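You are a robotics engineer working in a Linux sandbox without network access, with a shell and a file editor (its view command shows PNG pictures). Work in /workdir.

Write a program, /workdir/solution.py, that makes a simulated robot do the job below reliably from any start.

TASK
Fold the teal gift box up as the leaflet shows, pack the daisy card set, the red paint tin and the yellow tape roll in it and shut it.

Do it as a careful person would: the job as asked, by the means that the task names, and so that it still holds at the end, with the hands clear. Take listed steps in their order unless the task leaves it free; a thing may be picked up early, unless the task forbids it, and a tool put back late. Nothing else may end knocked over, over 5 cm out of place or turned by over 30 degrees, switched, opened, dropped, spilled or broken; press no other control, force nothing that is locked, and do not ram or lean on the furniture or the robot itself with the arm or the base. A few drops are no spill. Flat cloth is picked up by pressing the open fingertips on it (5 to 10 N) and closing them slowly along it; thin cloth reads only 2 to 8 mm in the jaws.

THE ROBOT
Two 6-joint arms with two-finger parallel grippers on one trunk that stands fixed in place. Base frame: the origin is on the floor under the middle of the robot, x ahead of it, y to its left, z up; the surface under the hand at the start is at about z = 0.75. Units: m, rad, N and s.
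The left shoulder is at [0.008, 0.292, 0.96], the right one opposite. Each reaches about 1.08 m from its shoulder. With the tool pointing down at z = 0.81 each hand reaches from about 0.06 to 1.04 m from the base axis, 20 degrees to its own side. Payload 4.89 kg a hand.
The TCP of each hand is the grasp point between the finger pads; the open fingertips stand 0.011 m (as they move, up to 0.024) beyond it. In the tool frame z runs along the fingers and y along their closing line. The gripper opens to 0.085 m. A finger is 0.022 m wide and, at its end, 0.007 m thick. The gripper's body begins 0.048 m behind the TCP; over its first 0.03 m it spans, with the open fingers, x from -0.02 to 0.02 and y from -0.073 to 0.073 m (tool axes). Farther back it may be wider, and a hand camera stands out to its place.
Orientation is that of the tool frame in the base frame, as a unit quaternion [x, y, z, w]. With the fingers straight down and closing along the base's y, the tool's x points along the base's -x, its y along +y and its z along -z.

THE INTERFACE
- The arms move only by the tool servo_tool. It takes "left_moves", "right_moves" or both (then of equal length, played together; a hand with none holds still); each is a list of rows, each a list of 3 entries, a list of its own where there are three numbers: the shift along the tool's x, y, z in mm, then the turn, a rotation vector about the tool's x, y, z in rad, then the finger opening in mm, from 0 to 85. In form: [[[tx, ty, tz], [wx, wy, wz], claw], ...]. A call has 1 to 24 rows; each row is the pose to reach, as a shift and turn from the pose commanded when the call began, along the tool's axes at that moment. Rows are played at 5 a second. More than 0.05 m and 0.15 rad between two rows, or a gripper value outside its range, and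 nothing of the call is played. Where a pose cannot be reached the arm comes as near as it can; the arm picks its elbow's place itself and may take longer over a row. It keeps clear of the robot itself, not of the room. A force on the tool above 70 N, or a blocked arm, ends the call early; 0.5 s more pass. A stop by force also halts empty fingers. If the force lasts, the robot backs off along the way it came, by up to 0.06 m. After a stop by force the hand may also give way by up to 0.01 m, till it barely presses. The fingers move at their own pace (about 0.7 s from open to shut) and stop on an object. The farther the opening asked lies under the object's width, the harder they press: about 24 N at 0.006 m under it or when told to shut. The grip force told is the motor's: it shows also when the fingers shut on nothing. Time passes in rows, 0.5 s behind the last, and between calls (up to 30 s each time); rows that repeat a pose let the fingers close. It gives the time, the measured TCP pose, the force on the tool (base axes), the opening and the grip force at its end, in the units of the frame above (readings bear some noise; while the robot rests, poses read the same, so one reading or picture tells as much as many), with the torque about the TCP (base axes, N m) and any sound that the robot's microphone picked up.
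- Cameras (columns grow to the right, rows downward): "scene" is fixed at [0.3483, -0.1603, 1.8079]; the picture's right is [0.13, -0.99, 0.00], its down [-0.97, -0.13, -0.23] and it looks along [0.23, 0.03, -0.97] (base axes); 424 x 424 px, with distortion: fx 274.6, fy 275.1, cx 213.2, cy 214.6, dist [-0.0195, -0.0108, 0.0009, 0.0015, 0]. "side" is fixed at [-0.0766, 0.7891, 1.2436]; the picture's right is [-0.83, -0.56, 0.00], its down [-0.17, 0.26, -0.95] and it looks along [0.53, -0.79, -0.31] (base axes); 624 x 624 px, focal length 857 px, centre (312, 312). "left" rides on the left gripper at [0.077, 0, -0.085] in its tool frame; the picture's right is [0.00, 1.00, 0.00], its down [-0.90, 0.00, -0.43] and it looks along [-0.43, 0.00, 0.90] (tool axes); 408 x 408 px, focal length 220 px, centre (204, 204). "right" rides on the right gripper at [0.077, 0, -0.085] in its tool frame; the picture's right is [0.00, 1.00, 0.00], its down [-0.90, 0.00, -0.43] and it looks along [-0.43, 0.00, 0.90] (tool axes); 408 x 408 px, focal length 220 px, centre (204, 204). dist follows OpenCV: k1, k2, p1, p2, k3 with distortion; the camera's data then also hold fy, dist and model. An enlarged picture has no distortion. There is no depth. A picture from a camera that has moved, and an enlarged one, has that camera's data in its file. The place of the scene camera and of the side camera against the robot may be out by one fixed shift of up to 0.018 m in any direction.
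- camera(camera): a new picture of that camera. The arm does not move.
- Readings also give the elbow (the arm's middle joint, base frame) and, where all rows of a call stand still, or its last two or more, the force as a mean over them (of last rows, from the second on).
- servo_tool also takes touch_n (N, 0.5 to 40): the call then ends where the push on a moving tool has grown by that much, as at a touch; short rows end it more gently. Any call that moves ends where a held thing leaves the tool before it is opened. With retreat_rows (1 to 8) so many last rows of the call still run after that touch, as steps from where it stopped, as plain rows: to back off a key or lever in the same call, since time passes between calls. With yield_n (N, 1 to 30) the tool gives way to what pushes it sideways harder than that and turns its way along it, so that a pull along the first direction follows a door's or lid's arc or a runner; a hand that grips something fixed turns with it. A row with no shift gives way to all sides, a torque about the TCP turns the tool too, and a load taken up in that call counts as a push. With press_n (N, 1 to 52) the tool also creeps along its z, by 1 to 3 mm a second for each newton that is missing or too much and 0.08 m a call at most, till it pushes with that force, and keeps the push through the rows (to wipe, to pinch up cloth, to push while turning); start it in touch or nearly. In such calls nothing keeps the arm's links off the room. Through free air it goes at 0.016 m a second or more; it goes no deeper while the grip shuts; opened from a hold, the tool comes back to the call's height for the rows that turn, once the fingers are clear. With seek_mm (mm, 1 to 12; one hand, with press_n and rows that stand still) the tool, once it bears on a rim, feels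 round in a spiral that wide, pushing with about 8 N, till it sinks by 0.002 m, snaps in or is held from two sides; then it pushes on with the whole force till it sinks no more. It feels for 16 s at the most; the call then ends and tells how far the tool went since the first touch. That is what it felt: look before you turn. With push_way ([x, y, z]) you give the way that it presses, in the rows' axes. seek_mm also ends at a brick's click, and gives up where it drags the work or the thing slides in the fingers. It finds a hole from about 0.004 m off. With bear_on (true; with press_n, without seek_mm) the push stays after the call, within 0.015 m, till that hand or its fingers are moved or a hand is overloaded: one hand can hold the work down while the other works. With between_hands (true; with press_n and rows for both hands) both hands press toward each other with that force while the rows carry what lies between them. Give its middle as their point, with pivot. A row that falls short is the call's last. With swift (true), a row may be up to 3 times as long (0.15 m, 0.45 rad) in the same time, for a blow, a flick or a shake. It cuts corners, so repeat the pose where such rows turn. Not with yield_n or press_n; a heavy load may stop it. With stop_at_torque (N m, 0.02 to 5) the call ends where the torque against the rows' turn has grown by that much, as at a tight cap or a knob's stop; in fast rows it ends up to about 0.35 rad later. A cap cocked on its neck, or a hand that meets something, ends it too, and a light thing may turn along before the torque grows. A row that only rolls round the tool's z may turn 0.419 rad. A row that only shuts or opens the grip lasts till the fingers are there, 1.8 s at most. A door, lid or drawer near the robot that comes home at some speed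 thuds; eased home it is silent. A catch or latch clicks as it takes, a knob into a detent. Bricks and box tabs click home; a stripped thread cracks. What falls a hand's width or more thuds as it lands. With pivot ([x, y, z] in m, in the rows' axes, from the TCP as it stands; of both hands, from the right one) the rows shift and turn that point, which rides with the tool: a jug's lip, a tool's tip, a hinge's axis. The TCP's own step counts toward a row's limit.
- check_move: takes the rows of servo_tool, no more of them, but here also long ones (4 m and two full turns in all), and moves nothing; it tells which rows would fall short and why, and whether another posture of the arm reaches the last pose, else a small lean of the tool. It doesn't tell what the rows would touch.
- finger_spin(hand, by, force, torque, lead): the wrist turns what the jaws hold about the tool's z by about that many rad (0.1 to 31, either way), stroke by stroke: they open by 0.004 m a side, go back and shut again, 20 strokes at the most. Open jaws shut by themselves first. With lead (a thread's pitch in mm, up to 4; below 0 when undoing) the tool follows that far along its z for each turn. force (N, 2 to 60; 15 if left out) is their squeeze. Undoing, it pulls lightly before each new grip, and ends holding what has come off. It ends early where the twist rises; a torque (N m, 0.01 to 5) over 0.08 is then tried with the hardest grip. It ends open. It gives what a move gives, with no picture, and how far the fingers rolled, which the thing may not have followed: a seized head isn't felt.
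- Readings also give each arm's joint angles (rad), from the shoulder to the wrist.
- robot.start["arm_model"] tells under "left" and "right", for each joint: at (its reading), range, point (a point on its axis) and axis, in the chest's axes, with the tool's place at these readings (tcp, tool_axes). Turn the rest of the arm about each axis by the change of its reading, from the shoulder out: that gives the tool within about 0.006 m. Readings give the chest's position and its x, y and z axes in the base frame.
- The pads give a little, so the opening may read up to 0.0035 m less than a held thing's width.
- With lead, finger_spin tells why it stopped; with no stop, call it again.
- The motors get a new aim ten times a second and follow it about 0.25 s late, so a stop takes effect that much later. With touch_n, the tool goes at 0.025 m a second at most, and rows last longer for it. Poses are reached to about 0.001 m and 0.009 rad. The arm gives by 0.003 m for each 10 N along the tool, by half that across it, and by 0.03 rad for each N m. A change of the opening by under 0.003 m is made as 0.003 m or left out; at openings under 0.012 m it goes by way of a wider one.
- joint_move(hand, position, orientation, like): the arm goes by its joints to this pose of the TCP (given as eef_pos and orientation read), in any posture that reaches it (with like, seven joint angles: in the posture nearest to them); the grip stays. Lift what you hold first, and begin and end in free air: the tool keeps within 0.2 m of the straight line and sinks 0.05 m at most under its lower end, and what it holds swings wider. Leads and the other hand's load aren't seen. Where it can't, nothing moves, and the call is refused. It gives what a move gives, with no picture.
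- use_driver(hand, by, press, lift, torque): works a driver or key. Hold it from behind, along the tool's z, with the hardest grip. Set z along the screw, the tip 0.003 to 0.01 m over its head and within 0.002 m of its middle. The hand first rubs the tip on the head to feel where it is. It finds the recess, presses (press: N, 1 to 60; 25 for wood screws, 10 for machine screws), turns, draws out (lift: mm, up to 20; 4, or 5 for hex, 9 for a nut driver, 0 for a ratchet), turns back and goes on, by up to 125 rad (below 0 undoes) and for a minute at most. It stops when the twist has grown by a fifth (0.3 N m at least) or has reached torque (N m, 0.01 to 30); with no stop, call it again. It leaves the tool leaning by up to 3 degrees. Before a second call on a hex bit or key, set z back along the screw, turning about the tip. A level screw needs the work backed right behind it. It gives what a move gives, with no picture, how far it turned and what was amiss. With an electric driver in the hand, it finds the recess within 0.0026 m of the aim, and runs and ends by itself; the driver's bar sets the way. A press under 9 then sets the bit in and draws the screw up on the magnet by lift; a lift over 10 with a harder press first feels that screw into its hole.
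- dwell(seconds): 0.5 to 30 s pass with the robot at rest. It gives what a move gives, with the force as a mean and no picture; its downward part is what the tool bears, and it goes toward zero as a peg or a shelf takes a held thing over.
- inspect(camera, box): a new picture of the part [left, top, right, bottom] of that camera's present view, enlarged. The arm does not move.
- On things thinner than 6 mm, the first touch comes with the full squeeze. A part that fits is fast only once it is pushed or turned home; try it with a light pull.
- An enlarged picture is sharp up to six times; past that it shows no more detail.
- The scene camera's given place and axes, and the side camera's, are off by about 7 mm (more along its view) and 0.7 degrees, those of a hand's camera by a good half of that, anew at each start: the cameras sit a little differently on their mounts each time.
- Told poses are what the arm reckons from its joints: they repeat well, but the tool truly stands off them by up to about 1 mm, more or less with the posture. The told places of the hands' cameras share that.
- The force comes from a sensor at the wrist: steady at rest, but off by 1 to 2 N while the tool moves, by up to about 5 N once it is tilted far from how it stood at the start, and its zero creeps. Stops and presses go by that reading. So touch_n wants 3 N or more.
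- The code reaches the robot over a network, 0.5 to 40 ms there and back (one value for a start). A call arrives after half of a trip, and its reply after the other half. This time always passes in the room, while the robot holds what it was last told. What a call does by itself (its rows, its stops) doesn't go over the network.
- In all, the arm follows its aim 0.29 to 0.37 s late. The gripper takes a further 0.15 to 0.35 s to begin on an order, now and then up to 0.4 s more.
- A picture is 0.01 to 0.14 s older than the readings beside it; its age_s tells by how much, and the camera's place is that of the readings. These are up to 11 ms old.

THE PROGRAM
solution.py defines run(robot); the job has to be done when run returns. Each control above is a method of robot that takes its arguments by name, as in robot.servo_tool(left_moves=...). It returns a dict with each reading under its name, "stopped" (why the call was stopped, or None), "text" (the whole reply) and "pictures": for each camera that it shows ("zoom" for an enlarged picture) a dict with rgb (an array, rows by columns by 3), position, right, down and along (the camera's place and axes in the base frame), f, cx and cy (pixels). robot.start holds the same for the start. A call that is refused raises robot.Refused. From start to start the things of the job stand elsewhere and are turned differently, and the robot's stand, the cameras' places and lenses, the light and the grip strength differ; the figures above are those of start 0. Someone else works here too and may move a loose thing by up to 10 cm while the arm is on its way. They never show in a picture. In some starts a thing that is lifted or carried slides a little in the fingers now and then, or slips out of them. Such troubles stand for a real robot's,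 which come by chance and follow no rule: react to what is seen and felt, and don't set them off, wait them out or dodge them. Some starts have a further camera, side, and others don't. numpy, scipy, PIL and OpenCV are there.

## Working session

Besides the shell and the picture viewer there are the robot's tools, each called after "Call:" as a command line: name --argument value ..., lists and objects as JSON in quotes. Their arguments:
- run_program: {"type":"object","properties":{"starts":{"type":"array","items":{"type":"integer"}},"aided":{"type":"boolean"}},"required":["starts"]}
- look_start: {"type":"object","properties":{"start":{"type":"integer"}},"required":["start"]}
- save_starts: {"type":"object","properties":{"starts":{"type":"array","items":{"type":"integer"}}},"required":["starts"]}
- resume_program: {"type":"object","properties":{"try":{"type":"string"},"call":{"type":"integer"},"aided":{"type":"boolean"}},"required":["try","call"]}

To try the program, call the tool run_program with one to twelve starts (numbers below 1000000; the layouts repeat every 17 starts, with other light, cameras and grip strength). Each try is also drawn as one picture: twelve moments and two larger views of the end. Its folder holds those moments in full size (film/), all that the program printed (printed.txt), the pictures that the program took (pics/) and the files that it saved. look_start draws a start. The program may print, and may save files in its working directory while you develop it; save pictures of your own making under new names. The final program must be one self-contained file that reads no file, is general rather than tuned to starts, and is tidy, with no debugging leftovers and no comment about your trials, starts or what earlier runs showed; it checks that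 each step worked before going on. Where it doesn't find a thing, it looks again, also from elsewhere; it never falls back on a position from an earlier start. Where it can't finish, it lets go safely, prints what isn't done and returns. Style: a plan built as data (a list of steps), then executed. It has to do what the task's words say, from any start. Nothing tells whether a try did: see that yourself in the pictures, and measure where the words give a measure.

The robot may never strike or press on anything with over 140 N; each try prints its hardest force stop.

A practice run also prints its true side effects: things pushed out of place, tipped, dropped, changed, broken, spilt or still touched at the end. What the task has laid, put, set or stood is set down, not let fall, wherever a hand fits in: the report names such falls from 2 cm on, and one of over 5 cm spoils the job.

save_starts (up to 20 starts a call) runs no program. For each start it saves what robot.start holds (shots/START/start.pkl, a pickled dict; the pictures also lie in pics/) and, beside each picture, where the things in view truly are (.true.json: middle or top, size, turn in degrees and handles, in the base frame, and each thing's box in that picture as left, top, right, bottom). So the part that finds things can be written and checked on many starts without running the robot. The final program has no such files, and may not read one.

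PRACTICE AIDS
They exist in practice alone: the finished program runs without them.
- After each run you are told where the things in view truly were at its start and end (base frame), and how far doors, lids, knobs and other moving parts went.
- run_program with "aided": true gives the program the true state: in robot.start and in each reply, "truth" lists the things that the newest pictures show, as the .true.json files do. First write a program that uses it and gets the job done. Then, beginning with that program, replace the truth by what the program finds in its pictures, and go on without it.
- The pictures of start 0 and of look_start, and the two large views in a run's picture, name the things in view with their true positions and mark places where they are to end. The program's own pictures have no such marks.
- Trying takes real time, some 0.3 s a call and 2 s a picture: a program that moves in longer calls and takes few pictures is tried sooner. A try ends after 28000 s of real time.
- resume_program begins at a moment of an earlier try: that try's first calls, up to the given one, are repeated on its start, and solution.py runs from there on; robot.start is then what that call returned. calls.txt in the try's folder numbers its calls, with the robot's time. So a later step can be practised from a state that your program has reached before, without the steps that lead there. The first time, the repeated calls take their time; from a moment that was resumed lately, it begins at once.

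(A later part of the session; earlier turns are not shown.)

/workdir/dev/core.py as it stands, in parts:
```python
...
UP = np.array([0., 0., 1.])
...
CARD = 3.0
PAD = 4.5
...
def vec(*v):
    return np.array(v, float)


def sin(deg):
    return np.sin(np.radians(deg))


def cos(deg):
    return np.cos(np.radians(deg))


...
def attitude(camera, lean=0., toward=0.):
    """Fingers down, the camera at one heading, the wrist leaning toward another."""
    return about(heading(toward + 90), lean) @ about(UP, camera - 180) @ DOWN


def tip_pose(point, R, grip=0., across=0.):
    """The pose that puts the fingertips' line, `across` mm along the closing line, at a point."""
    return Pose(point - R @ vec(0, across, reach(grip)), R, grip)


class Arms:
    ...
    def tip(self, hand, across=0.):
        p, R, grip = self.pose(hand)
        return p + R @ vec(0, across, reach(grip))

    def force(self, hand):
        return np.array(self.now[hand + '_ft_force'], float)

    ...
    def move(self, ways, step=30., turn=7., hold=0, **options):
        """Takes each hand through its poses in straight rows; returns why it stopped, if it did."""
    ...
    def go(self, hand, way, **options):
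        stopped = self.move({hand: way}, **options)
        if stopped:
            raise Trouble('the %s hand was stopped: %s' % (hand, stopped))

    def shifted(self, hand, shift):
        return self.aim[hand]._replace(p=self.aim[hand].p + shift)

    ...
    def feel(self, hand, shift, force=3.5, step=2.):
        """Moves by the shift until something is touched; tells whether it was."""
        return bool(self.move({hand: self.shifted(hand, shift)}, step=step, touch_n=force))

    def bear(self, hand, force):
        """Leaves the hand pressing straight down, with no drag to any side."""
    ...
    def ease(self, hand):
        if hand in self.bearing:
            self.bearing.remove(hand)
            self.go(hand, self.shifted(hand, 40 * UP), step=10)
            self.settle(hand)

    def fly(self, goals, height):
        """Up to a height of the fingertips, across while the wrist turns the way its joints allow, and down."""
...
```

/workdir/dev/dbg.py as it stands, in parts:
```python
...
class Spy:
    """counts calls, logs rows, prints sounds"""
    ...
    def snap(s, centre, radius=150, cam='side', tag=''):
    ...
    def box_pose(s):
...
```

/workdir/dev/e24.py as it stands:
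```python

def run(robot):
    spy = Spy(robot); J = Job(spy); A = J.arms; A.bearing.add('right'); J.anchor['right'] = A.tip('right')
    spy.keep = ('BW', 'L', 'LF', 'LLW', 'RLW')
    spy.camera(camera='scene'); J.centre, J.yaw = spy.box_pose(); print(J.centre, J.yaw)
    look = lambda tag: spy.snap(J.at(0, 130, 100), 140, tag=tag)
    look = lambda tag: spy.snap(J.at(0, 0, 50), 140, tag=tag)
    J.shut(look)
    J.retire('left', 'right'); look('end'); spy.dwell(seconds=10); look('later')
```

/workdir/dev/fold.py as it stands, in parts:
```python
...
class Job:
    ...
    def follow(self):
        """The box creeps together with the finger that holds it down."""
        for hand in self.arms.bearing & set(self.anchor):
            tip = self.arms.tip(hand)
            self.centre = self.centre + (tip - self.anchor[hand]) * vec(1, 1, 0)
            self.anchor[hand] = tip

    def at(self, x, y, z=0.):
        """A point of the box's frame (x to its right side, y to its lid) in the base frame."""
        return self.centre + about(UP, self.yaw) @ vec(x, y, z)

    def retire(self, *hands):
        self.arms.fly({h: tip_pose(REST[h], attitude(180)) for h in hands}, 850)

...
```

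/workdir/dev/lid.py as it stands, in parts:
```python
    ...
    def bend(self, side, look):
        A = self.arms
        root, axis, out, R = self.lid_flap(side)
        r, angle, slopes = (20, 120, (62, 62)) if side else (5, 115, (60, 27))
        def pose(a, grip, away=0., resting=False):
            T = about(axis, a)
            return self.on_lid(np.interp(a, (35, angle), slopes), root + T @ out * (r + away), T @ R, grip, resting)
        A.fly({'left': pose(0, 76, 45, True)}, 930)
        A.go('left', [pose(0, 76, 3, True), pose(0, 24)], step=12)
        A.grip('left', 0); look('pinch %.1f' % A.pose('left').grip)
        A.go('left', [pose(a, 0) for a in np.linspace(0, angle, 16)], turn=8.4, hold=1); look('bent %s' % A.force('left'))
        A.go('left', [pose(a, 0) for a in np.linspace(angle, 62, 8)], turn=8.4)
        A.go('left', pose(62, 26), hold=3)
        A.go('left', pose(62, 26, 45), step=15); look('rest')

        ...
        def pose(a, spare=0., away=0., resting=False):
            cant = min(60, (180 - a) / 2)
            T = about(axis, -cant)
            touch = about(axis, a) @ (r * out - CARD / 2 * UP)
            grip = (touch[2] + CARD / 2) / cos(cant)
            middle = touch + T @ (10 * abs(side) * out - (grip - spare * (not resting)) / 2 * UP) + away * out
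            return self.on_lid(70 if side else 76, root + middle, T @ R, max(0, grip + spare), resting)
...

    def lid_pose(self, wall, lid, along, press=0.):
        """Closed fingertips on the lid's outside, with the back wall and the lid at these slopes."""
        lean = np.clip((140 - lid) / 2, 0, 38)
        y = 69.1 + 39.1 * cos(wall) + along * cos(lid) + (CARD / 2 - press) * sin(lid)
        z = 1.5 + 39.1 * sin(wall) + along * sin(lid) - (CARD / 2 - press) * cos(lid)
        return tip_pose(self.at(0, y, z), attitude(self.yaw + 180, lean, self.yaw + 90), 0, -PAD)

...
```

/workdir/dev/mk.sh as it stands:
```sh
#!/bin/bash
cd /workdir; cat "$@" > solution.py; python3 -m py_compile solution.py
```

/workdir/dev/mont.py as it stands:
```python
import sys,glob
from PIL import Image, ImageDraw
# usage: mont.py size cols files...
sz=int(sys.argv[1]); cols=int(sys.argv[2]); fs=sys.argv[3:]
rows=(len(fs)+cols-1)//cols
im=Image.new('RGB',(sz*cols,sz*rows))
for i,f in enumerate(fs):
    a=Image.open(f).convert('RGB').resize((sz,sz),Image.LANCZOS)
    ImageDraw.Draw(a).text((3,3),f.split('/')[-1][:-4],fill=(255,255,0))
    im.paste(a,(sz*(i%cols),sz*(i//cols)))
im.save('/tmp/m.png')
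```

View /tmp/m.png

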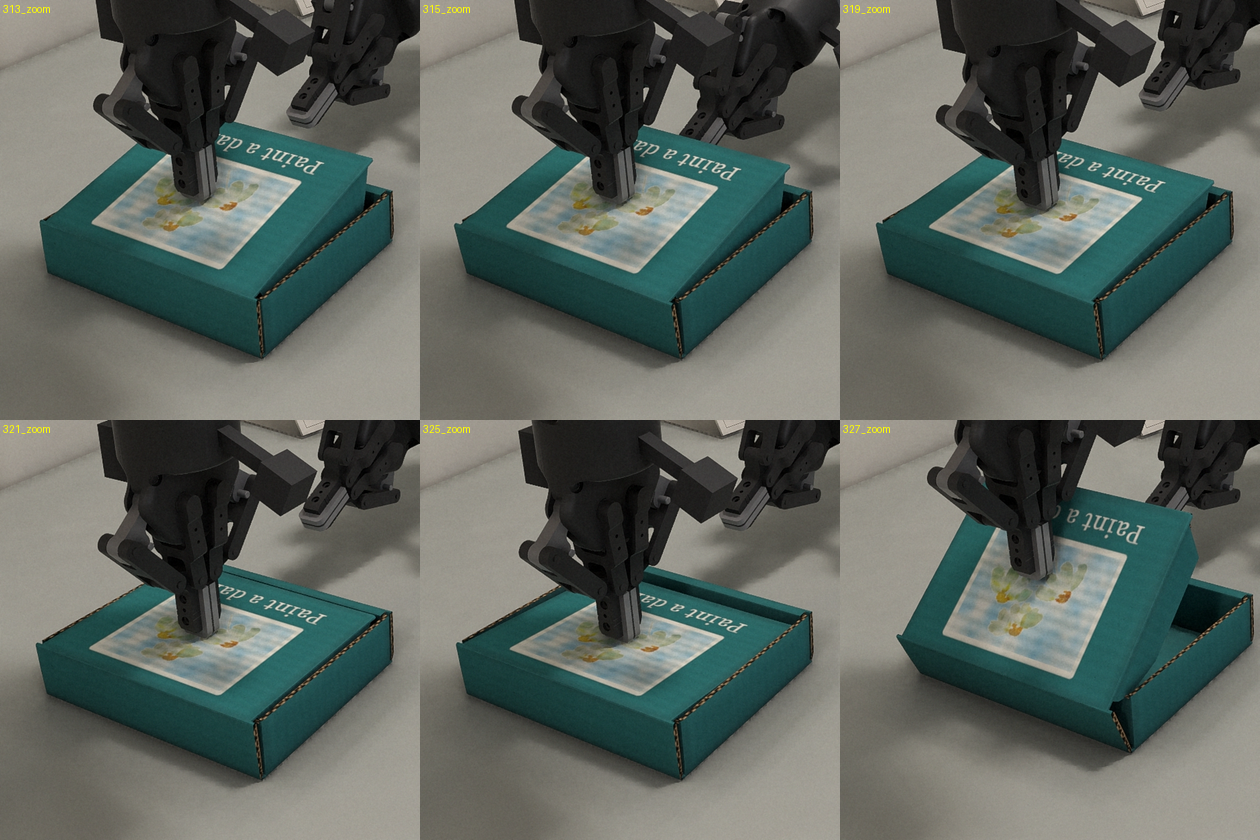

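```bash
cd /workdir && python3 -c "
import json,glob
f=sorted(glob.glob('shots/9/pics/*scene*.true.json'))[0]
d=json.load(open(f))
for t in (d if isinstance(d,list) else d.get('things',d)): print(json.dumps(t)[:330])
"; sed -n 20,32p runs/040_start9/log.txt | cut -c1-200
```

```text
{"name": "teal gift box", "centre": [0.614, -0.215, 0.751], "size": [0.183, 0.138, 0.003], "yaw": -87.0, "tilt": 0, "foot_top_z": [0.75, 0.753], "box": [161, 162, 239, 227]}
{"name": "daisy card set", "centre": [0.406, -0.076, 0.759], "size": [0.078, 0.055, 0.018], "yaw": -8.0, "tilt": 0, "foot_top_z": [0.75, 0.768], "box": [159, 261, 185, 294]}
{"name": "teal gift box inside", "top": [0.616, -0.215, 0.753], "size": [0.156, 0.101], "yaw": -87.0}
{"name": "red paint tin", "centre": [0.681, 0.016, 0.76], "size": [0.074, 0.049, 0.02], "yaw": 17.0, "tilt": 0, "foot_top_z": [0.75, 0.77], "box": [100, 179, 128, 209]}
{"name": "yellow tape roll", "centre": [0.62, -0.418, 0.759], "size": [0.044, 0.044, 0.019], "yaw": 82.0, "tilt": 0, "foot_top_z": [0.75, 0.769], "box": [260, 163, 276, 179]}
{"name": "teal gift box right front ear", "centre": [0.531, -0.331, 0.751], "handles": [[0.514, -0.328, 0.751]], "moves": "turns", "axis": [-0.06, 1.0, 0.0], "pivot": [0.555, -0.33, 0.751], "now": 0.0, "shut_open": [90.0, 0.0], "box": [239, 199, 254, 219]}
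{"name": "teal gift box right side", "centre": [0.621, -0.326, 0.751], "moves": "turns", "axis": [-1.0, -0.06, 0.0], "pivot": [0.619, -0.307, 0.751], "now": 0.0, "shut_open": [90.0, 0.0], "box": [222, 158, 251, 204]}
{"name": "teal gift box right back ear", "centre": [0.708, -0.32, 0.751], "handles": [[0.723, -0.315, 0.751]], "moves": "turns", "axis": [0.06, -1.0, 0.0], "pivot": [0.686, -0.323, 0.751], "now": 0.0, "shut_open": [90.0, 0.0], "box": [217, 146, 234, 162]}
{"name": "teal gift box front wall", "centre": [0.526, -0.221, 0.751], "moves": "turns", "axis": [-0.06, 1.0, 0.0], "pivot": [0.545, -0.22, 0.751], "now": -0.0, "shut_open": [90.0, 0.0], "box": [177, 205, 244, 240]}
{"name": "teal gift box wall top", "centre": [0.504, -0.222, 0.751], "moves": "turns", "axis": [-0.06, 1.0, 0.0], "pivot": [0.507, -0.222, 0.751], "now": -0.0, "shut_open": [90.0, 0.0], "box": [183, 217, 244, 241]}
{"name": "teal gift box inner wall", "centre": [0.482, -0.223, 0.751], "handles": [[0.471, -0.224, 0.751]], "moves": "turns", "axis": [-0.06, 1.0, 0.0], "pivot": [0.5, -0.222, 0.751], "now": 0.0, "shut_open": [90.0, 0.0], "box": [184, 220, 248, 253]}
{"name": "teal gift box left side", "centre": [0.607, -0.105, 0.751], "moves": "turns", "axis": [1.0, 0.06, 0.0], "pivot": [0.609, -0.124, 0.751], "now": 0.0, "shut_open": [90.0, 0.0], "box": [148, 183, 177, 231]}
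{"name": "teal gift box left front ear", "centre": [0.518, -0.111, 0.751], "handles": [[0.501, -0.119, 0.751]], "moves": "turns", "axis": [-0.06, 1.0, 0.0], "pivot": [0.542, -0.108, 0.751], "now": 0.0, "shut_open": [90.0, 0.0], "box": [165, 226, 181, 245]}
{"name": "leaflet", "centre": [0.84, -0.6, 0.883], "size": [0.42, 0.193, 0.265], "yaw": -101.0, "tilt": 0, "foot_top_z": [0.75, 1.015], "box": [228, 10, 396, 125]}
{"name": "teal gift box left back ear", "centre": [0.695, -0.1, 0.751], "handles": [[0.711, -0.107, 0.751]], "moves": "turns", "axis": [0.06, -1.0, 0.0], "pivot": [0.673, -0.1, 0.751], "now": 0.0, "shut_open": [90.0, 0.0], "box": [147, 170, 161, 188]}
{"name": "teal gift box back wall", "centre": [0.702, -0.21, 0.751], "moves": "turns", "axis": [0.06, -1.0, 0.0], "pivot": [0.683, -0.211, 0.751], "now": -0.0, "shut_open": [90.0, 0.0], "box": [157, 151, 221, 183]}
32 dwell t=487.5 [518.5 379.9 961.5] F[ 0.2 -0.4 -0.5] w0.0 q[-0.208, -0.017, 0.0, 2.068, 2.051, 1.571, -0.206] | [ 481.3 -230.2  973.8] F[-0.1  0.1  0.8] w0.0 q[0.129, -0.028, 0.0, 2.046, 2.019, 1.57
```

```bash
cd /workdir && cat > dev/e25.py <<'EOF'

def run(robot):
    spy = Spy(robot); J = Job(spy); A = J.arms
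    spy.keep = ('BW', 'L', 'LF', 'LLW', 'RLW')
    spy.camera(camera='scene'); J.centre, J.yaw = spy.box_pose(); print(J.centre, J.yaw)
    look = lambda tag: spy.snap(J.at(0, 0, 50), 140, tag=tag)
    R = attitude(J.yaw + 180, 35, J.yaw - 90)
    A.go('right', [tip_pose(J.at(0, -100, 75), R), tip_pose(J.at(0, -52, 62), R)], step=15)
    print(A.feel('right', -25 * UP, force=8), A.tip('right') - J.centre); look('right on')
    A.go('right', tip_pose(J.at(0, -52, 43), R), step=2, hold=1); look('level %s' % A.force('right'))
    A.go('left', A.shifted('left', 30 * UP), step=8); look('left off %s' % A.force('right'))
    L = attitude(J.yaw + 180, 20, J.yaw + 90)
    back = lambda y, z: tip_pose(J.at(0, y, z), L, 0, -PAD)
    A.go('left', [back(95, 70), back(90, 32)], step=15)
    for y in (74, 71, 68, 65):
        A.go('left', back(y, 32), step=2, hold=2); look('push %d %s %s' % (y, A.force('left'), A.force('right')))
    A.go('right', A.shifted('right', 40 * UP), step=6, hold=3); look('right off')
    A.go('left', back(110, 40), step=6, hold=5); look('left off')
EOF
dev/mk.sh dev/core.py dev/dbg.py dev/fold.py dev/lid.py dev/e25.py
```

```text
(no output)
```

Call:
resume_program --try "040_start9" --call 265 --aided true

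```text
start 9: the program ran to its end; ended at 489 s after 22 calls; force stops 0; side effects: gift box lid is still touched; picture: runs/041_start9/film.png
truly, at the start (base frame, m): teal gift box middle [0.614, -0.215, 0.751], turned -87.0 degrees; daisy card set middle [0.406, -0.076, 0.759], turned -8.0 degrees; teal gift box inside top [0.616, -0.215, 0.753], turned -87.0 degrees; red paint tin middle [0.681, 0.016, 0.76], turned 17.0 degrees; yellow tape roll middle [0.62, -0.418, 0.759], turned 82.0 degrees; teal gift box right front ear middle [0.531, -0.331, 0.751], turned to 0.0 degrees (shut 90.0, open 0.0); teal gift box right side middle [0.621, -0.326, 0.751], turned to 0.0 degrees (shut 90.0, open 0.0); teal gift box right back ear middle [0.708, -0.32, 0.751], turned to 0.0 degrees (shut 90.0, open 0.0); teal gift box front wall middle [0.526, -0.221, 0.751], turned to -0.0 degrees (shut 90.0, open 0.0); teal gift box wall top middle [0.504, -0.222, 0.751], turned to -0.0 degrees (shut 90.0, open 0.0); teal gift box inner wall middle [0.482, -0.223, 0.751], turned to 0.0 degrees (shut 90.0, open 0.0); teal gift box left side middle [0.607, -0.105, 0.751], turned to 0.0 degrees (shut 90.0, open 0.0); teal gift box left front ear middle [0.518, -0.111, 0.751], turned to 0.0 degrees (shut 90.0, open 0.0); leaflet middle [0.84, -0.6, 0.883], turned -101.0 degrees; teal gift box left back ear middle [0.695, -0.1, 0.751], turned to 0.0 degrees (shut 90.0, open 0.0); teal gift box back wall middle [0.702, -0.21, 0.751], turned to -0.0 degrees (shut 90.0, open 0.0)
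truly, at the end (base frame, m): teal gift box middle [0.555, 0.032, 0.751], turned -2.0 degrees; yellow tape roll middle [0.62, -0.418, 0.759], turned 82.0 degrees; teal gift box lid flap middle [0.553, -0.022, 0.816], turned to 91.1 degrees (shut 90.0, open 0.0); teal gift box wall top middle [0.553, -0.034, 0.789], turned to 91.1 degrees (shut 90.0, open 0.0); teal gift box back wall middle [0.558, 0.102, 0.771], turned to 85.5 degrees (shut 90.0, open 0.0); teal gift box lid middle [0.556, 0.043, 0.81], turned to 76.2 degrees (shut 90.0, open 0.0); teal gift box inner wall middle [0.553, -0.03, 0.771], turned to 87.8 degrees (shut 90.0, open 0.0); teal gift box front wall middle [0.552, -0.038, 0.771], turned to 89.2 degrees (shut 90.0, open 0.0); teal gift box left back ear middle [0.488, 0.101, 0.77], turned to 89.1 degrees (shut 90.0, open 0.0); teal gift box left front ear middle [0.484, -0.031, 0.771], turned to 89.5 degrees (shut 90.0, open 0.0); teal gift box left lid wing middle [0.47, 0.04, 0.797], turned to 95.1 degrees (shut 90.0, open 0.0); teal gift box right lid wing middle [0.642, 0.032, 0.797], turned to 93.3 degrees (shut 90.0, open 0.0); teal gift box left side middle [0.464, 0.036, 0.771], turned to 89.6 degrees (shut 90.0, open 0.0); teal gift box right side middle [0.647, 0.028, 0.771], turned to 89.6 degrees (shut 90.0, open 0.0)
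truly, parts that move: teal gift box right front ear turns from 90 (shut) to 0 (open) degrees: 0 at the start, 0 to 0 on the way, 0 at the end; teal gift box right side turns from 90 (shut) to 0 (open) degrees: 0 at the start, 0 to 89.7 on the way, 89.6 at the end; teal gift box right back ear turns from 90 (shut) to 0 (open) degrees: 0 at the start, 0 to 90.6 on the way, 90 at the end; teal gift box front wall turns from 90 (shut) to 0 (open) degrees: -0 at the start, -0 to 90.2 on the way, 89.2 at the end; teal gift box wall top turns from 90 (shut) to 0 (open) degrees: -0 at the start, -0 to 91.2 on the way, 91.1 at the end; teal gift box inner wall turns from 90 (shut) to 0 (open) degrees: 0 at the start, 0 to 87.8 on the way, 87.8 at the end; teal gift box left side turns from 90 (shut) to 0 (open) degrees: 0 at the start, 0 to 89.7 on the way, 89.6 at the end; teal gift box left front ear turns from 90 (shut) to 0 (open) degrees: 0 at the start, 0 to 89.6 on the way, 89.5 at the end
[555.2  42.  750. ] -2.4982063890108
True [ -1.8 -52.9  42. ]
[5] right on: BW=87 L=93 LF=91 LLW=95 RLW=93 box[0.556, 0.042, 0.751] -3.0 t0
[7] level [-0.3 -2.  -0.3]: BW=87 L=93 LF=91 LLW=95 RLW=93 box[0.556, 0.042, 0.751] -3.0 t0
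[9] left off [-0.1 -2.  -0.7]: BW=87 L=93 LF=91 LLW=95 RLW=93 box[0.556, 0.042, 0.751] -3.0 t0
[12] push 74 [0.8 0.2 0.9] [ 0.  -1.6 -0.3]: BW=87 L=93 LF=91 LLW=95 RLW=93 box[0.556, 0.042, 0.751] -3.0 t0
[14] push 71 [-0.4  1.2  3.1] [ 0.  -1.7 -0.5]: BW=90 L=90 LF=91 LLW=95 RLW=93 box[0.556, 0.041, 0.751] -3.0 t0
[16] push 68 [0.6 1.8 3.4] [-0.1 -1.8 -0.5]: BW=91 L=89 LF=91 LLW=95 RLW=93 box[0.555, 0.039, 0.751] -2.0 t0
[18] push 65 [1.  1.5 3.3] [ 0.  -1.5 -0.5]: BW=91 L=89 LF=91 LLW=95 RLW=93 box[0.555, 0.035, 0.751] -2.0 t0
[20] right off: BW=88 L=74 LF=91 LLW=95 RLW=93 box[0.555, 0.033, 0.751] -2.0 t0
[22] left off: BW=86 L=76 LF=91 LLW=95 RLW=93 box[0.555, 0.032, 0.751] -2.0 t0
```

```bash
cd /workdir
python3 - <<'EOF'
s=open('/workdir/dev/lid.py').read()
i=s.index('    def lid_pose')
s=s[:i]+'''    def lid_pose(self, wall, lid, along, press=0., grip=55.):
        """The front finger on the lid's outside, with the back wall and the lid at these slopes."""
        lean = min(192 - lid, 38)
        y = 69.1 + 39.1 * cos(wall) + along * cos(lid) + (CARD / 2 - press) * sin(lid)
        z = 1.5 + 39.1 * sin(wall) + along * sin(lid) - (CARD / 2 - press) * cos(lid)
        return tip_pose(self.at(0, y, z), attitude(self.yaw + 180, lean, self.yaw + 90), grip, -grip / 2 - PAD * (lid < 150))

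    def flap_pose(self, lid, flap, press=0., r=16.):
        """Closed fingertips on the flap's outside."""
        a = lid + flap
        y = 69.1 + 127.8 * cos(lid) + r * cos(a) + (CARD / 2 - press) * sin(a)
        z = 40.6 + 127.8 * sin(lid) + r * sin(a) - (CARD / 2 - press) * cos(a)
        return tip_pose(self.at(0, y, z), attitude(self.yaw + 180, 65, self.yaw - 90), 0, PAD * (a > 245))

    def shut(self, look):
        A = self.arms
        tuck = lambda y, z, lean=65: tip_pose(self.at(0, y, z), attitude(self.yaw + 180, lean, self.yaw - 90))
        A.fly({'right': tuck(-61, 52, 30), 'left': self.lid_pose(30, 30, 175)}, 930)
        A.feel('right', -16 * UP); A.bear('right', 25); self.anchor['right'] = A.tip('right')
        A.go('left', [self.lid_pose(30, 30, 116)] + [self.lid_pose(min(a - 4, 91), a, np.interp(a, (100, 135), (116, 60))) for a in np.linspace(45, 135, 9)], step=20, hold=1); look('135 %s' % A.force('left'))
        self.follow(); A.ease('right')
        A.go('right', tuck(-115, 75), step=15)
        A.go('left', [self.lid_pose(90, a, 55) for a in (143, 152, 162)], step=8, hold=2); look('162 %s' % A.force('left'))
        A.go('right', [self.flap_pose(162, 50, -12), self.flap_pose(162, 50)], step=12)
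        for f in (70, 85, 97):
            A.go('right', [self.flap_pose(162, f - 7, (f - 57) / 10), self.flap_pose(162, f, (f - 50) / 10)], step=4, hold=1); look('flap %d %s %s %s' % (f, A.force('right'), A.force('left'), A.tip('right', PAD) - self.at(0, 0)))
        for lid in (166, 169):
            A.move({'left': self.lid_pose(90, lid, 55, 2), 'right': self.flap_pose(lid, 97, 5)}, step=2, hold=1); look('lid %d %s %s' % (lid, A.force('right'), A.force('left')))
        A.move({'left': self.lid_pose(90, 172, 55, 3)}, step=2, hold=1); look('172 %s %s' % (A.force('right'), A.force('left')))
        A.go('right', tuck(-110, 70), step=6); look('away')
        for press in (2, 4):
            A.go('left', self.lid_pose(90, 180, 55, press), step=2, hold=2); look('press %s %s' % (A.force('left'), A.tip('left', -27.5) - self.centre))
        A.go('left', A.shifted('left', vec(0, 4, 0)), step=2)
        A.go('left', A.shifted('left', 60 * UP), step=6, hold=8); look('free')
'''
open('/workdir/dev/lid.py','w').write(s)
EOF
dev/mk.sh dev/core.py dev/dbg.py dev/fold.py dev/lid.py dev/e24.py; grep -n "^23[0-5] " runs/037_start9/calls.txt; tail -12 runs/037_start9/printed.txt | cut -c1-200; cat dev/dry.py | head -70
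```

```text
230:230 413.2 s servo_tool
231:231 415.0 s servo_tool
232:232 416.2 s servo_tool
233:233 416.2 s inspect
234:234 419.7 s servo_tool
235:235 422.5 s servo_tool
[36] 100 [2.3 0.4 2.7]: BW=67 L=4 LF=1 LLW=95 RLW=97 box[0.559, 0.044, 0.751] -2.0 t0
[38] shut 6.1: BW=67 L=4 LF=1 LLW=95 RLW=172 box[0.559, 0.044, 0.751] -2.0 t0
[40] rest: BW=40 LF=1 LLW=95 RLW=93 box[0.559, 0.044, 0.751] -2.0 t0
[44] pinch 2.9: BW=58 L=2 LLW=95 RLW=93 box[0.559, 0.044, 0.751] -2.0 t0
[46] bent [-0.2 -4.9 -4.5]: BW=26 LF=114 LLW=95 RLW=93 box[0.559, 0.044, 0.751] -2.0 t0
[50] rest: BW=40 L=1 LF=58 LLW=95 RLW=93 box[0.559, 0.044, 0.751] -2.0 t0
[ 1.5 -1.3  0.5]
[53] set: BW=66 L=4 LF=49 LLW=95 RLW=93 box[0.559, 0.044, 0.751] -2.0 t0
[55] 100 [-5.1 12.4 28.6]: BW=65 L=4 LF=64 LLW=95 RLW=93 box[0.559, 0.044, 0.751] -2.0 t0
[57] shut 26.7: BW=68 L=-3 LF=125 LLW=95 RLW=93 box[0.559, 0.044, 0.751] -2.0 t0
[59] rest: BW=40 LF=62 LLW=95 RLW=93 box[0.559, 0.044, 0.751] -2.0 t0
[61] end: BW=40 LF=62 LLW=95 RLW=93 box[0.559, 0.044, 0.751] -2.0 t0
# offline dry run: fake robot with IK; usage: python3 dev/dry.py 'code using J'
import sys,pickle,numpy as np
from scipy.spatial.transform import Rotation as Ro
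S=pickle.load(open('/workdir/shots/9/start.pkl','rb'))
def fk(h,q):
    m=S['arm_model'][h]; R=np.eye(3); t=np.zeros(3); P=[];Ax=[]
    for i in range(7):
        a=R@np.array(m['axis'][i]); p=R@np.array(m['point'][i])+t; P.append(p); Ax.append(a)
        r=Ro.from_rotvec(a*(q[i]-m['at'][i])).as_matrix(); R=r@R; t=r@(t-p)+p
    return R@np.array(m['tcp'])+t+[0,0,.96], R@np.array(m['tool_axes']).T, np.array(P)+[0,0,.96], np.array(Ax)
def ik(h,q,p,R):
    q=np.array(q,float)
    for it in range(30):
        p0,R0,P,Ax=fk(h,q); e=np.r_[p-p0,Ro.from_matrix(R@R0.T).as_rotvec()]
        if np.abs(e).max()<1e-4: break
        Jc=np.r_[np.cross(Ax,p0-P).T,Ax.T]; dq=Jc.T@np.linalg.solve(Jc@Jc.T+1e-5*np.eye(6),e); q+=dq*min(1,.3/np.abs(dq).max())
    return q,np.abs(e).max()
class Fake:
    Refused=Exception
    def __init__(s):
        s.start=dict(S); s.now=dict(S); s.q={h:np.array(S[h+'_joint angles']) for h in('left','right')}; s.reset(); s.t=0
    def reset(s): s.tr={h:[] for h in s.q}
    def report(s,tag):
        for h,t in s.tr.items():
            if t:
                t=np.array(t); print(f'{tag:10s}{h:6s} t={s.t:.0f} q2>{t[:,1].min():.2f} q4 {t[:,3].min():.2f}..{t[:,3].max():.2f} q5 {t[:,4].min():.2f}..{t[:,4].max():.2f} q6 {t[:,5].min():.2f}..{t[:,5].max():.2f} q7 {t[:,6].min():.2f}..{t[:,6].max():.2f} err {t[:,7].max():.3f} wrist x<{t[:,8].max():.2f} y>{t[:,9].min():.2f} z>{t[:,10].min():.2f} gap {t[:,11].min():.2f}')
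        s.reset()
    def servo_tool(s,**kw):
        n=dict(s.now); n['stopped']=None; n['text']='click'
        for h in s.q:
            rows=kw.get(h+'_moves')
            if not rows: continue
            p0=np.array(s.now[h+'_eef_pos']); R0=Ro.from_quat(s.now[h+'_orientation']).as_matrix()
            for sh,w,g in rows:
                p=p0+R0@np.array(sh)/1000; R=R0@Ro.from_rotvec(w).as_matrix()
                s.q[h],e=ik(h,s.q[h],p,R); P=fk(h,s.q[h])[2][4:]
                o='left' if h=='right' else 'right'; po,_,Po,_=fk(o,s.q[o]); Po=np.r_[Po[4:],[(Po[6]+po)/2]]
                gap=np.linalg.norm(np.r_[P,[(P[2]+p)/2]][:,None]-Po[None],axis=2).min()
                s.tr[h].append(np.r_[s.q[h],e,P[:,0].max(),P[:,1].min(),P[:,2].min(),gap])
            n[h+'_eef_pos']=p; n[h+'_orientation']=Ro.from_matrix(R).as_quat(); n[h+'_gripper_width']=g/1000; n[h+'_joint angles']=s.q[h]
        s.t+=.5+.2*max(len(kw.get(h+'_moves',[])) for h in s.q)
        if 'touch_n' in kw: n['stopped']='touch in row %d'%len(kw.get('left_moves') or kw.get('right_moves'))
        s.now=n; return n
src=open('/workdir/solution.py').read(); exec(src)
F=Fake(); J=Job(F); A=J.arms; look=lambda *a:None
exec(sys.argv[1])
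```

```bash
cd /workdir && sed -i 's/else (5, 115, (60, 27))/else (5, 97, (60, 35))/' dev/lid.py && python3 - <<'EOF'
s=open('/workdir/dev/lid.py').read()
s=s.replace("""        A.go('left', [pose(a, 0) for a in np.linspace(angle, 62, 8)], turn=8.4)
        A.go('left', pose(62, 26), hold=3)
        A.go('left', pose(62, 26, 45), step=15); look('rest')""","""        rest = .52 * angle
        A.go('left', [pose(a, 0) for a in np.linspace(angle, rest, 8)], turn=8.4)
        A.go('left', pose(rest, 26), hold=3)
        A.go('left', pose(rest, 26, 45), step=15); look('rest')""")
open('/workdir/dev/lid.py','w').write(s)
EOF
cat > dev/e26.py <<'EOF'

def run(robot):
    spy = Spy(robot); J = Job(spy); A = J.arms; A.bearing.add('right'); J.anchor['right'] = A.tip('right')
    spy.keep = ('BW', 'L', 'LF', 'LLW', 'RLW')
    spy.camera(camera='scene'); J.centre, J.yaw = spy.box_pose(); print(J.centre, J.yaw)
    look = lambda tag: spy.snap(J.at(0, 130, 100), 140, tag=tag)
    J.bend(0, look)
    look = lambda tag: spy.snap(J.at(0, 0, 50), 140, tag=tag)
    J.shut(look)
    J.retire('left', 'right'); look('end'); spy.dwell(seconds=20); look('later')
EOF
dev/mk.sh dev/core.py dev/dbg.py dev/fold.py dev/lid.py dev/e26.py; python3 dev/dry.py 'J.shut(look); F.report("shut")'
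```

```text
shut      left   t=39 q2>0.06 q4 1.53..2.14 q5 1.73..2.63 q6 0.91..1.57 q7 -0.51..0.35 err 0.000 wrist x<0.56 y>0.10 z>0.93 gap 0.22
shut      right  t=39 q2>-0.06 q4 1.85..2.13 q5 1.86..3.00 q6 0.44..1.57 q7 -0.35..0.31 err 0.000 wrist x<0.56 y>-0.53 z>0.86 gap 0.22
```

Call:
resume_program --try "037_start9" --call 223 --aided true

```text
start 9: the program ran to its end; ended at 486 s after 53 calls; force stops 0; side effects: none; picture: runs/042_start9/film.png
truly, at the start (base frame, m): teal gift box middle [0.614, -0.215, 0.751], turned -87.0 degrees; daisy card set middle [0.406, -0.076, 0.759], turned -8.0 degrees; teal gift box inside top [0.616, -0.215, 0.753], turned -87.0 degrees; red paint tin middle [0.681, 0.016, 0.76], turned 17.0 degrees; yellow tape roll middle [0.62, -0.418, 0.759], turned 82.0 degrees; teal gift box right front ear middle [0.531, -0.331, 0.751], turned to 0.0 degrees (shut 90.0, open 0.0); teal gift box right side middle [0.621, -0.326, 0.751], turned to 0.0 degrees (shut 90.0, open 0.0); teal gift box right back ear middle [0.708, -0.32, 0.751], turned to 0.0 degrees (shut 90.0, open 0.0); teal gift box front wall middle [0.526, -0.221, 0.751], turned to -0.0 degrees (shut 90.0, open 0.0); teal gift box wall top middle [0.504, -0.222, 0.751], turned to -0.0 degrees (shut 90.0, open 0.0); teal gift box inner wall middle [0.482, -0.223, 0.751], turned to 0.0 degrees (shut 90.0, open 0.0); teal gift box left side middle [0.607, -0.105, 0.751], turned to 0.0 degrees (shut 90.0, open 0.0); teal gift box left front ear middle [0.518, -0.111, 0.751], turned to 0.0 degrees (shut 90.0, open 0.0); leaflet middle [0.84, -0.6, 0.883], turned -101.0 degrees; teal gift box left back ear middle [0.695, -0.1, 0.751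], turned to 0.0 degrees (shut 90.0, open 0.0); teal gift box back wall middle [0.702, -0.21, 0.751], turned to -0.0 degrees (shut 90.0, open 0.0)
truly, at the end (base frame, m): teal gift box middle [0.556, 0.037, 0.751], turned -2.0 degrees; teal gift box inside top [0.556, 0.039, 0.753], turned -2.0 degrees; yellow tape roll middle [0.62, -0.418, 0.759], turned 82.0 degrees; teal gift box wall top middle [0.553, -0.029, 0.789], turned to 91.2 degrees (shut 90.0, open 0.0); teal gift box left front ear middle [0.485, -0.026, 0.771], turned to 89.5 degrees (shut 90.0, open 0.0); teal gift box front wall middle [0.553, -0.032, 0.771], turned to 89.2 degrees (shut 90.0, open 0.0); teal gift box lid flap middle [0.554, -0.02, 0.776], turned to 86.0 degrees (shut 90.0, open 0.0); teal gift box inner wall middle [0.554, -0.025, 0.771], turned to 87.7 degrees (shut 90.0, open 0.0); teal gift box left side middle [0.464, 0.041, 0.771], turned to 89.7 degrees (shut 90.0, open 0.0); teal gift box lid middle [0.556, 0.045, 0.79], turned to 93.0 degrees (shut 90.0, open 0.0); teal gift box left lid wing middle [0.47, 0.045, 0.776], turned to 94.2 degrees (shut 90.0, open 0.0); teal gift box back wall middle [0.558, 0.108, 0.771], turned to 86.6 degrees (shut 90.0, open 0.0); teal gift box left back ear middle [0.488, 0.106, 0.77], turned to 89.2 degrees (shut 90.0, open 0.0); teal gift box right back ear middle [0.628, 0.101, 0.77], turned to 89.2 degrees (shut 90.0, open 0.0); teal gift box right lid wing middle [0.642, 0.039, 0.776], turned to 92.4 degrees (shut 90.0, open 0.0); teal gift box right side middle [0.647, 0.034, 0.771], turned to 89.7 degrees (shut 90.0, open 0.0)
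truly, parts that move: teal gift box right front ear turns from 90 (shut) to 0 (open) degrees: 0 at the start, 0 to 0 on the way, 0 at the end; teal gift box right side turns from 90 (shut) to 0 (open) degrees: 0 at the start, 0 to 89.7 on the way, 89.7 at the end; teal gift box right back ear turns from 90 (shut) to 0 (open) degrees: 0 at the start, 0 to 90.6 on the way, 89.2 at the end; teal gift box front wall turns from 90 (shut) to 0 (open) degrees: -0 at the start, -0 to 90.6 on the way, 89.2 at the end; teal gift box wall top turns from 90 (shut) to 0 (open) degrees: -0 at the start, -0 to 91.3 on the way, 91.2 at the end; teal gift box inner wall turns from 90 (shut) to 0 (open) degrees: 0 at the start, 0 to 87.7 on the way, 87.7 at the end; teal gift box left side turns from 90 (shut) to 0 (open) degrees: 0 at the start, 0 to 89.7 on the way, 89.7 at the end; teal gift box left front ear turns from 90 (shut) to 0 (open) degrees: 0 at the start, 0 to 90 on the way, 89.5 at the end
[559.2  44.2 750. ] -2.299148590055054
[6] pinch 3.2: BW=58 L=2 LLW=95 RLW=93 box[0.559, 0.044, 0.751] -2.0 t0
[8] bent [-0.4 -3.9 -4.2]: BW=33 L=2 LF=96 LLW=95 RLW=93 box[0.559, 0.044, 0.751] -2.0 t0
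[12] rest: BW=40 LF=48 LLW=95 RLW=93 box[0.559, 0.044, 0.751] -2.0 t0
[20] 135 [ 1.2 -0.2  3.5]: BW=91 L=42 LF=48 LLW=95 RLW=93 box[0.556, 0.044, 0.751] -2.0 t0
[25] 162 [ 0.  -0.4  3.3]: BW=91 L=66 LF=48 LLW=95 RLW=93 box[0.556, 0.037, 0.751] -3.0 t0
[28] flap 70 [-1.1 -6.9 -0.3] [1.1 3.7 0.3] [ -1.5 -61.1  73. ]: BW=90 L=70 LF=83 LLW=95 RLW=93 box[0.556, 0.041, 0.751] -2.0 t0
[30] flap 85 [-0.6 -9.1  0. ] [ 1.   6.7 -0.2] [ -1.3 -58.8  66. ]: BW=88 L=75 LF=91 LLW=95 RLW=93 box[0.556, 0.041, 0.751] -2.0 t0
[32] flap 97 [-0.8 -9.9  0.3] [ 1.   8.3 -1. ] [ -1.2 -54.7  64.6]: BW=85 L=78 LF=104 LLW=95 RLW=93 box[0.556, 0.041, 0.751] -2.0 t0
[34] lid 166 [-0.6 -9.5  0.2] [1.6 6.7 2. ]: BW=85 L=82 LF=108 LLW=95 RLW=93 box[0.556, 0.041, 0.751] -2.0 t0
[36] lid 169 [-0.5 -9.6  5.1] [1.7 6.1 2.4]: BW=85 L=83 LF=108 LLW=94 RLW=93 box[0.556, 0.041, 0.751] -2.0 t0
[38] 172 [ 0.1 -9.1  5. ] [-0.5  8.   7. ]: BW=85 L=83 LF=108 LLW=94 RLW=93 box[0.556, 0.041, 0.751] -2.0 t0
   [39] TEXT stopped in row 6 (left hand): the held thing left the tool; the commanded pose is now the measured one
   [40] TEXT stopped in row 1 (left hand): the held thing left the tool; the commanded pose is now the measured one
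[42] away: BW=86 L=88 LF=89 LLW=94 RLW=93 box[0.556, 0.033, 0.751] -2.0 t0
[44] press [-0.9 -0.1  3.9] [ 1.4 13.4 42.7]: BW=86 L=91 LF=88 LLW=94 RLW=92 box[0.556, 0.034, 0.751] -2.0 t0
[46] press [-0.3 -0.8  3.3] [ 1.1 13.3 40.7]: BW=87 L=93 LF=86 LLW=94 RLW=92 box[0.556, 0.034, 0.751] -2.0 t0
[49] free: BW=87 L=93 LF=86 LLW=94 RLW=92 box[0.556, 0.037, 0.751] -2.0 t0
[51] end: BW=87 L=93 LF=86 LLW=94 RLW=92 box[0.556, 0.037, 0.751] -2.0 t0
[53] later: BW=87 L=93 LF=86 LLW=94 RLW=92 box[0.556, 0.037, 0.751] -2.0 t0
```

```bash
cd /workdir
ls runs/042_start9/pics | grep zoom.png | tr '\n' ' '; python3 dev/mont.py 420 3 $(ls runs/042_start9/pics/*zoom.png | tail -13 | sed -n '1p;2p;5p;8p;10p;13p')
```

```text
272_zoom.png 278_zoom.png 280_zoom.png 284_zoom.png 293_zoom.png 298_zoom.png 301_zoom.png 303_zoom.png 306_zoom.png 308_zoom.png 310_zoom.png 312_zoom.png 316_zoom.png 318_zoom.png 320_zoom.png 323_zoom.png 325_zoom.png 328_zoom.png 
```

View /tmp/m.png

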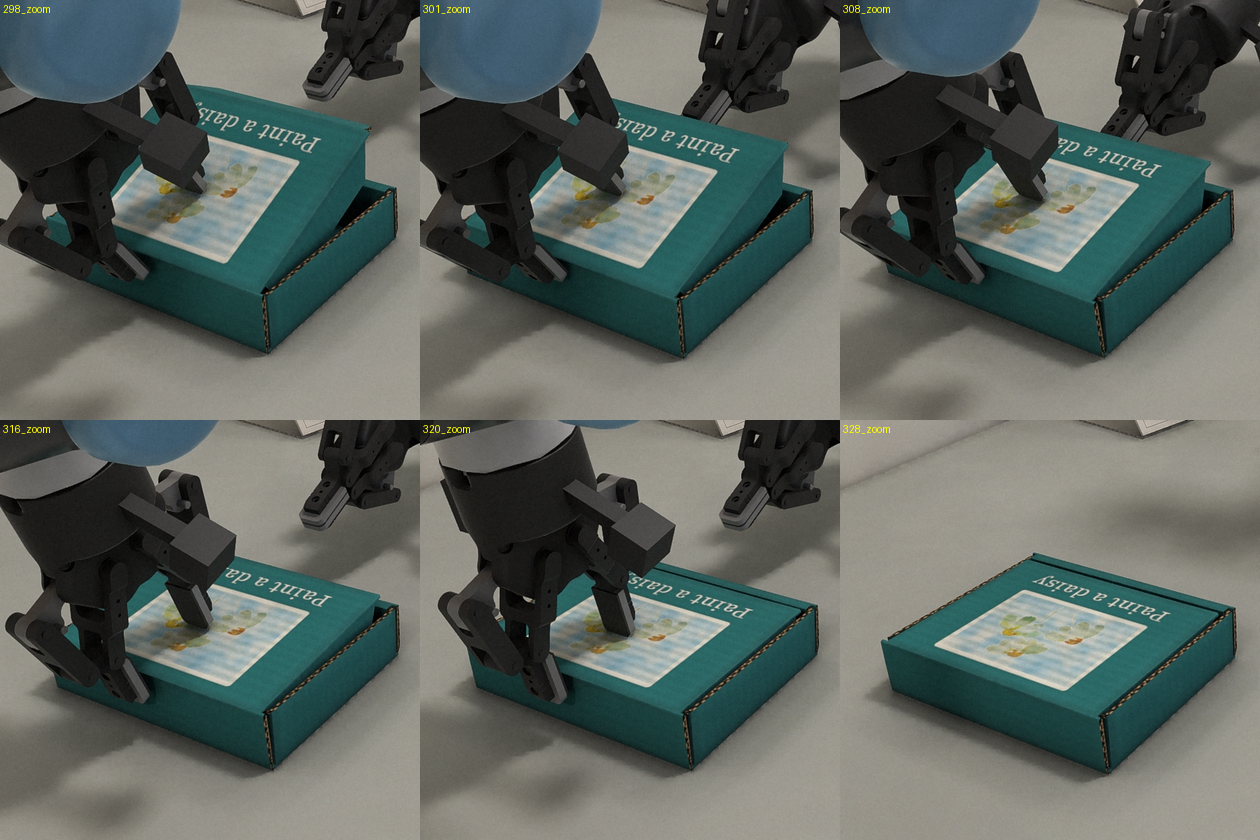

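```bash
cd /workdir && python3 dev/mont.py 400 4 $(for i in 0 1 2 3 4 5 6 7 8 10 11 12; do ls shots/$i/pics/*scene.png; done)
```

```text
(no output)
```

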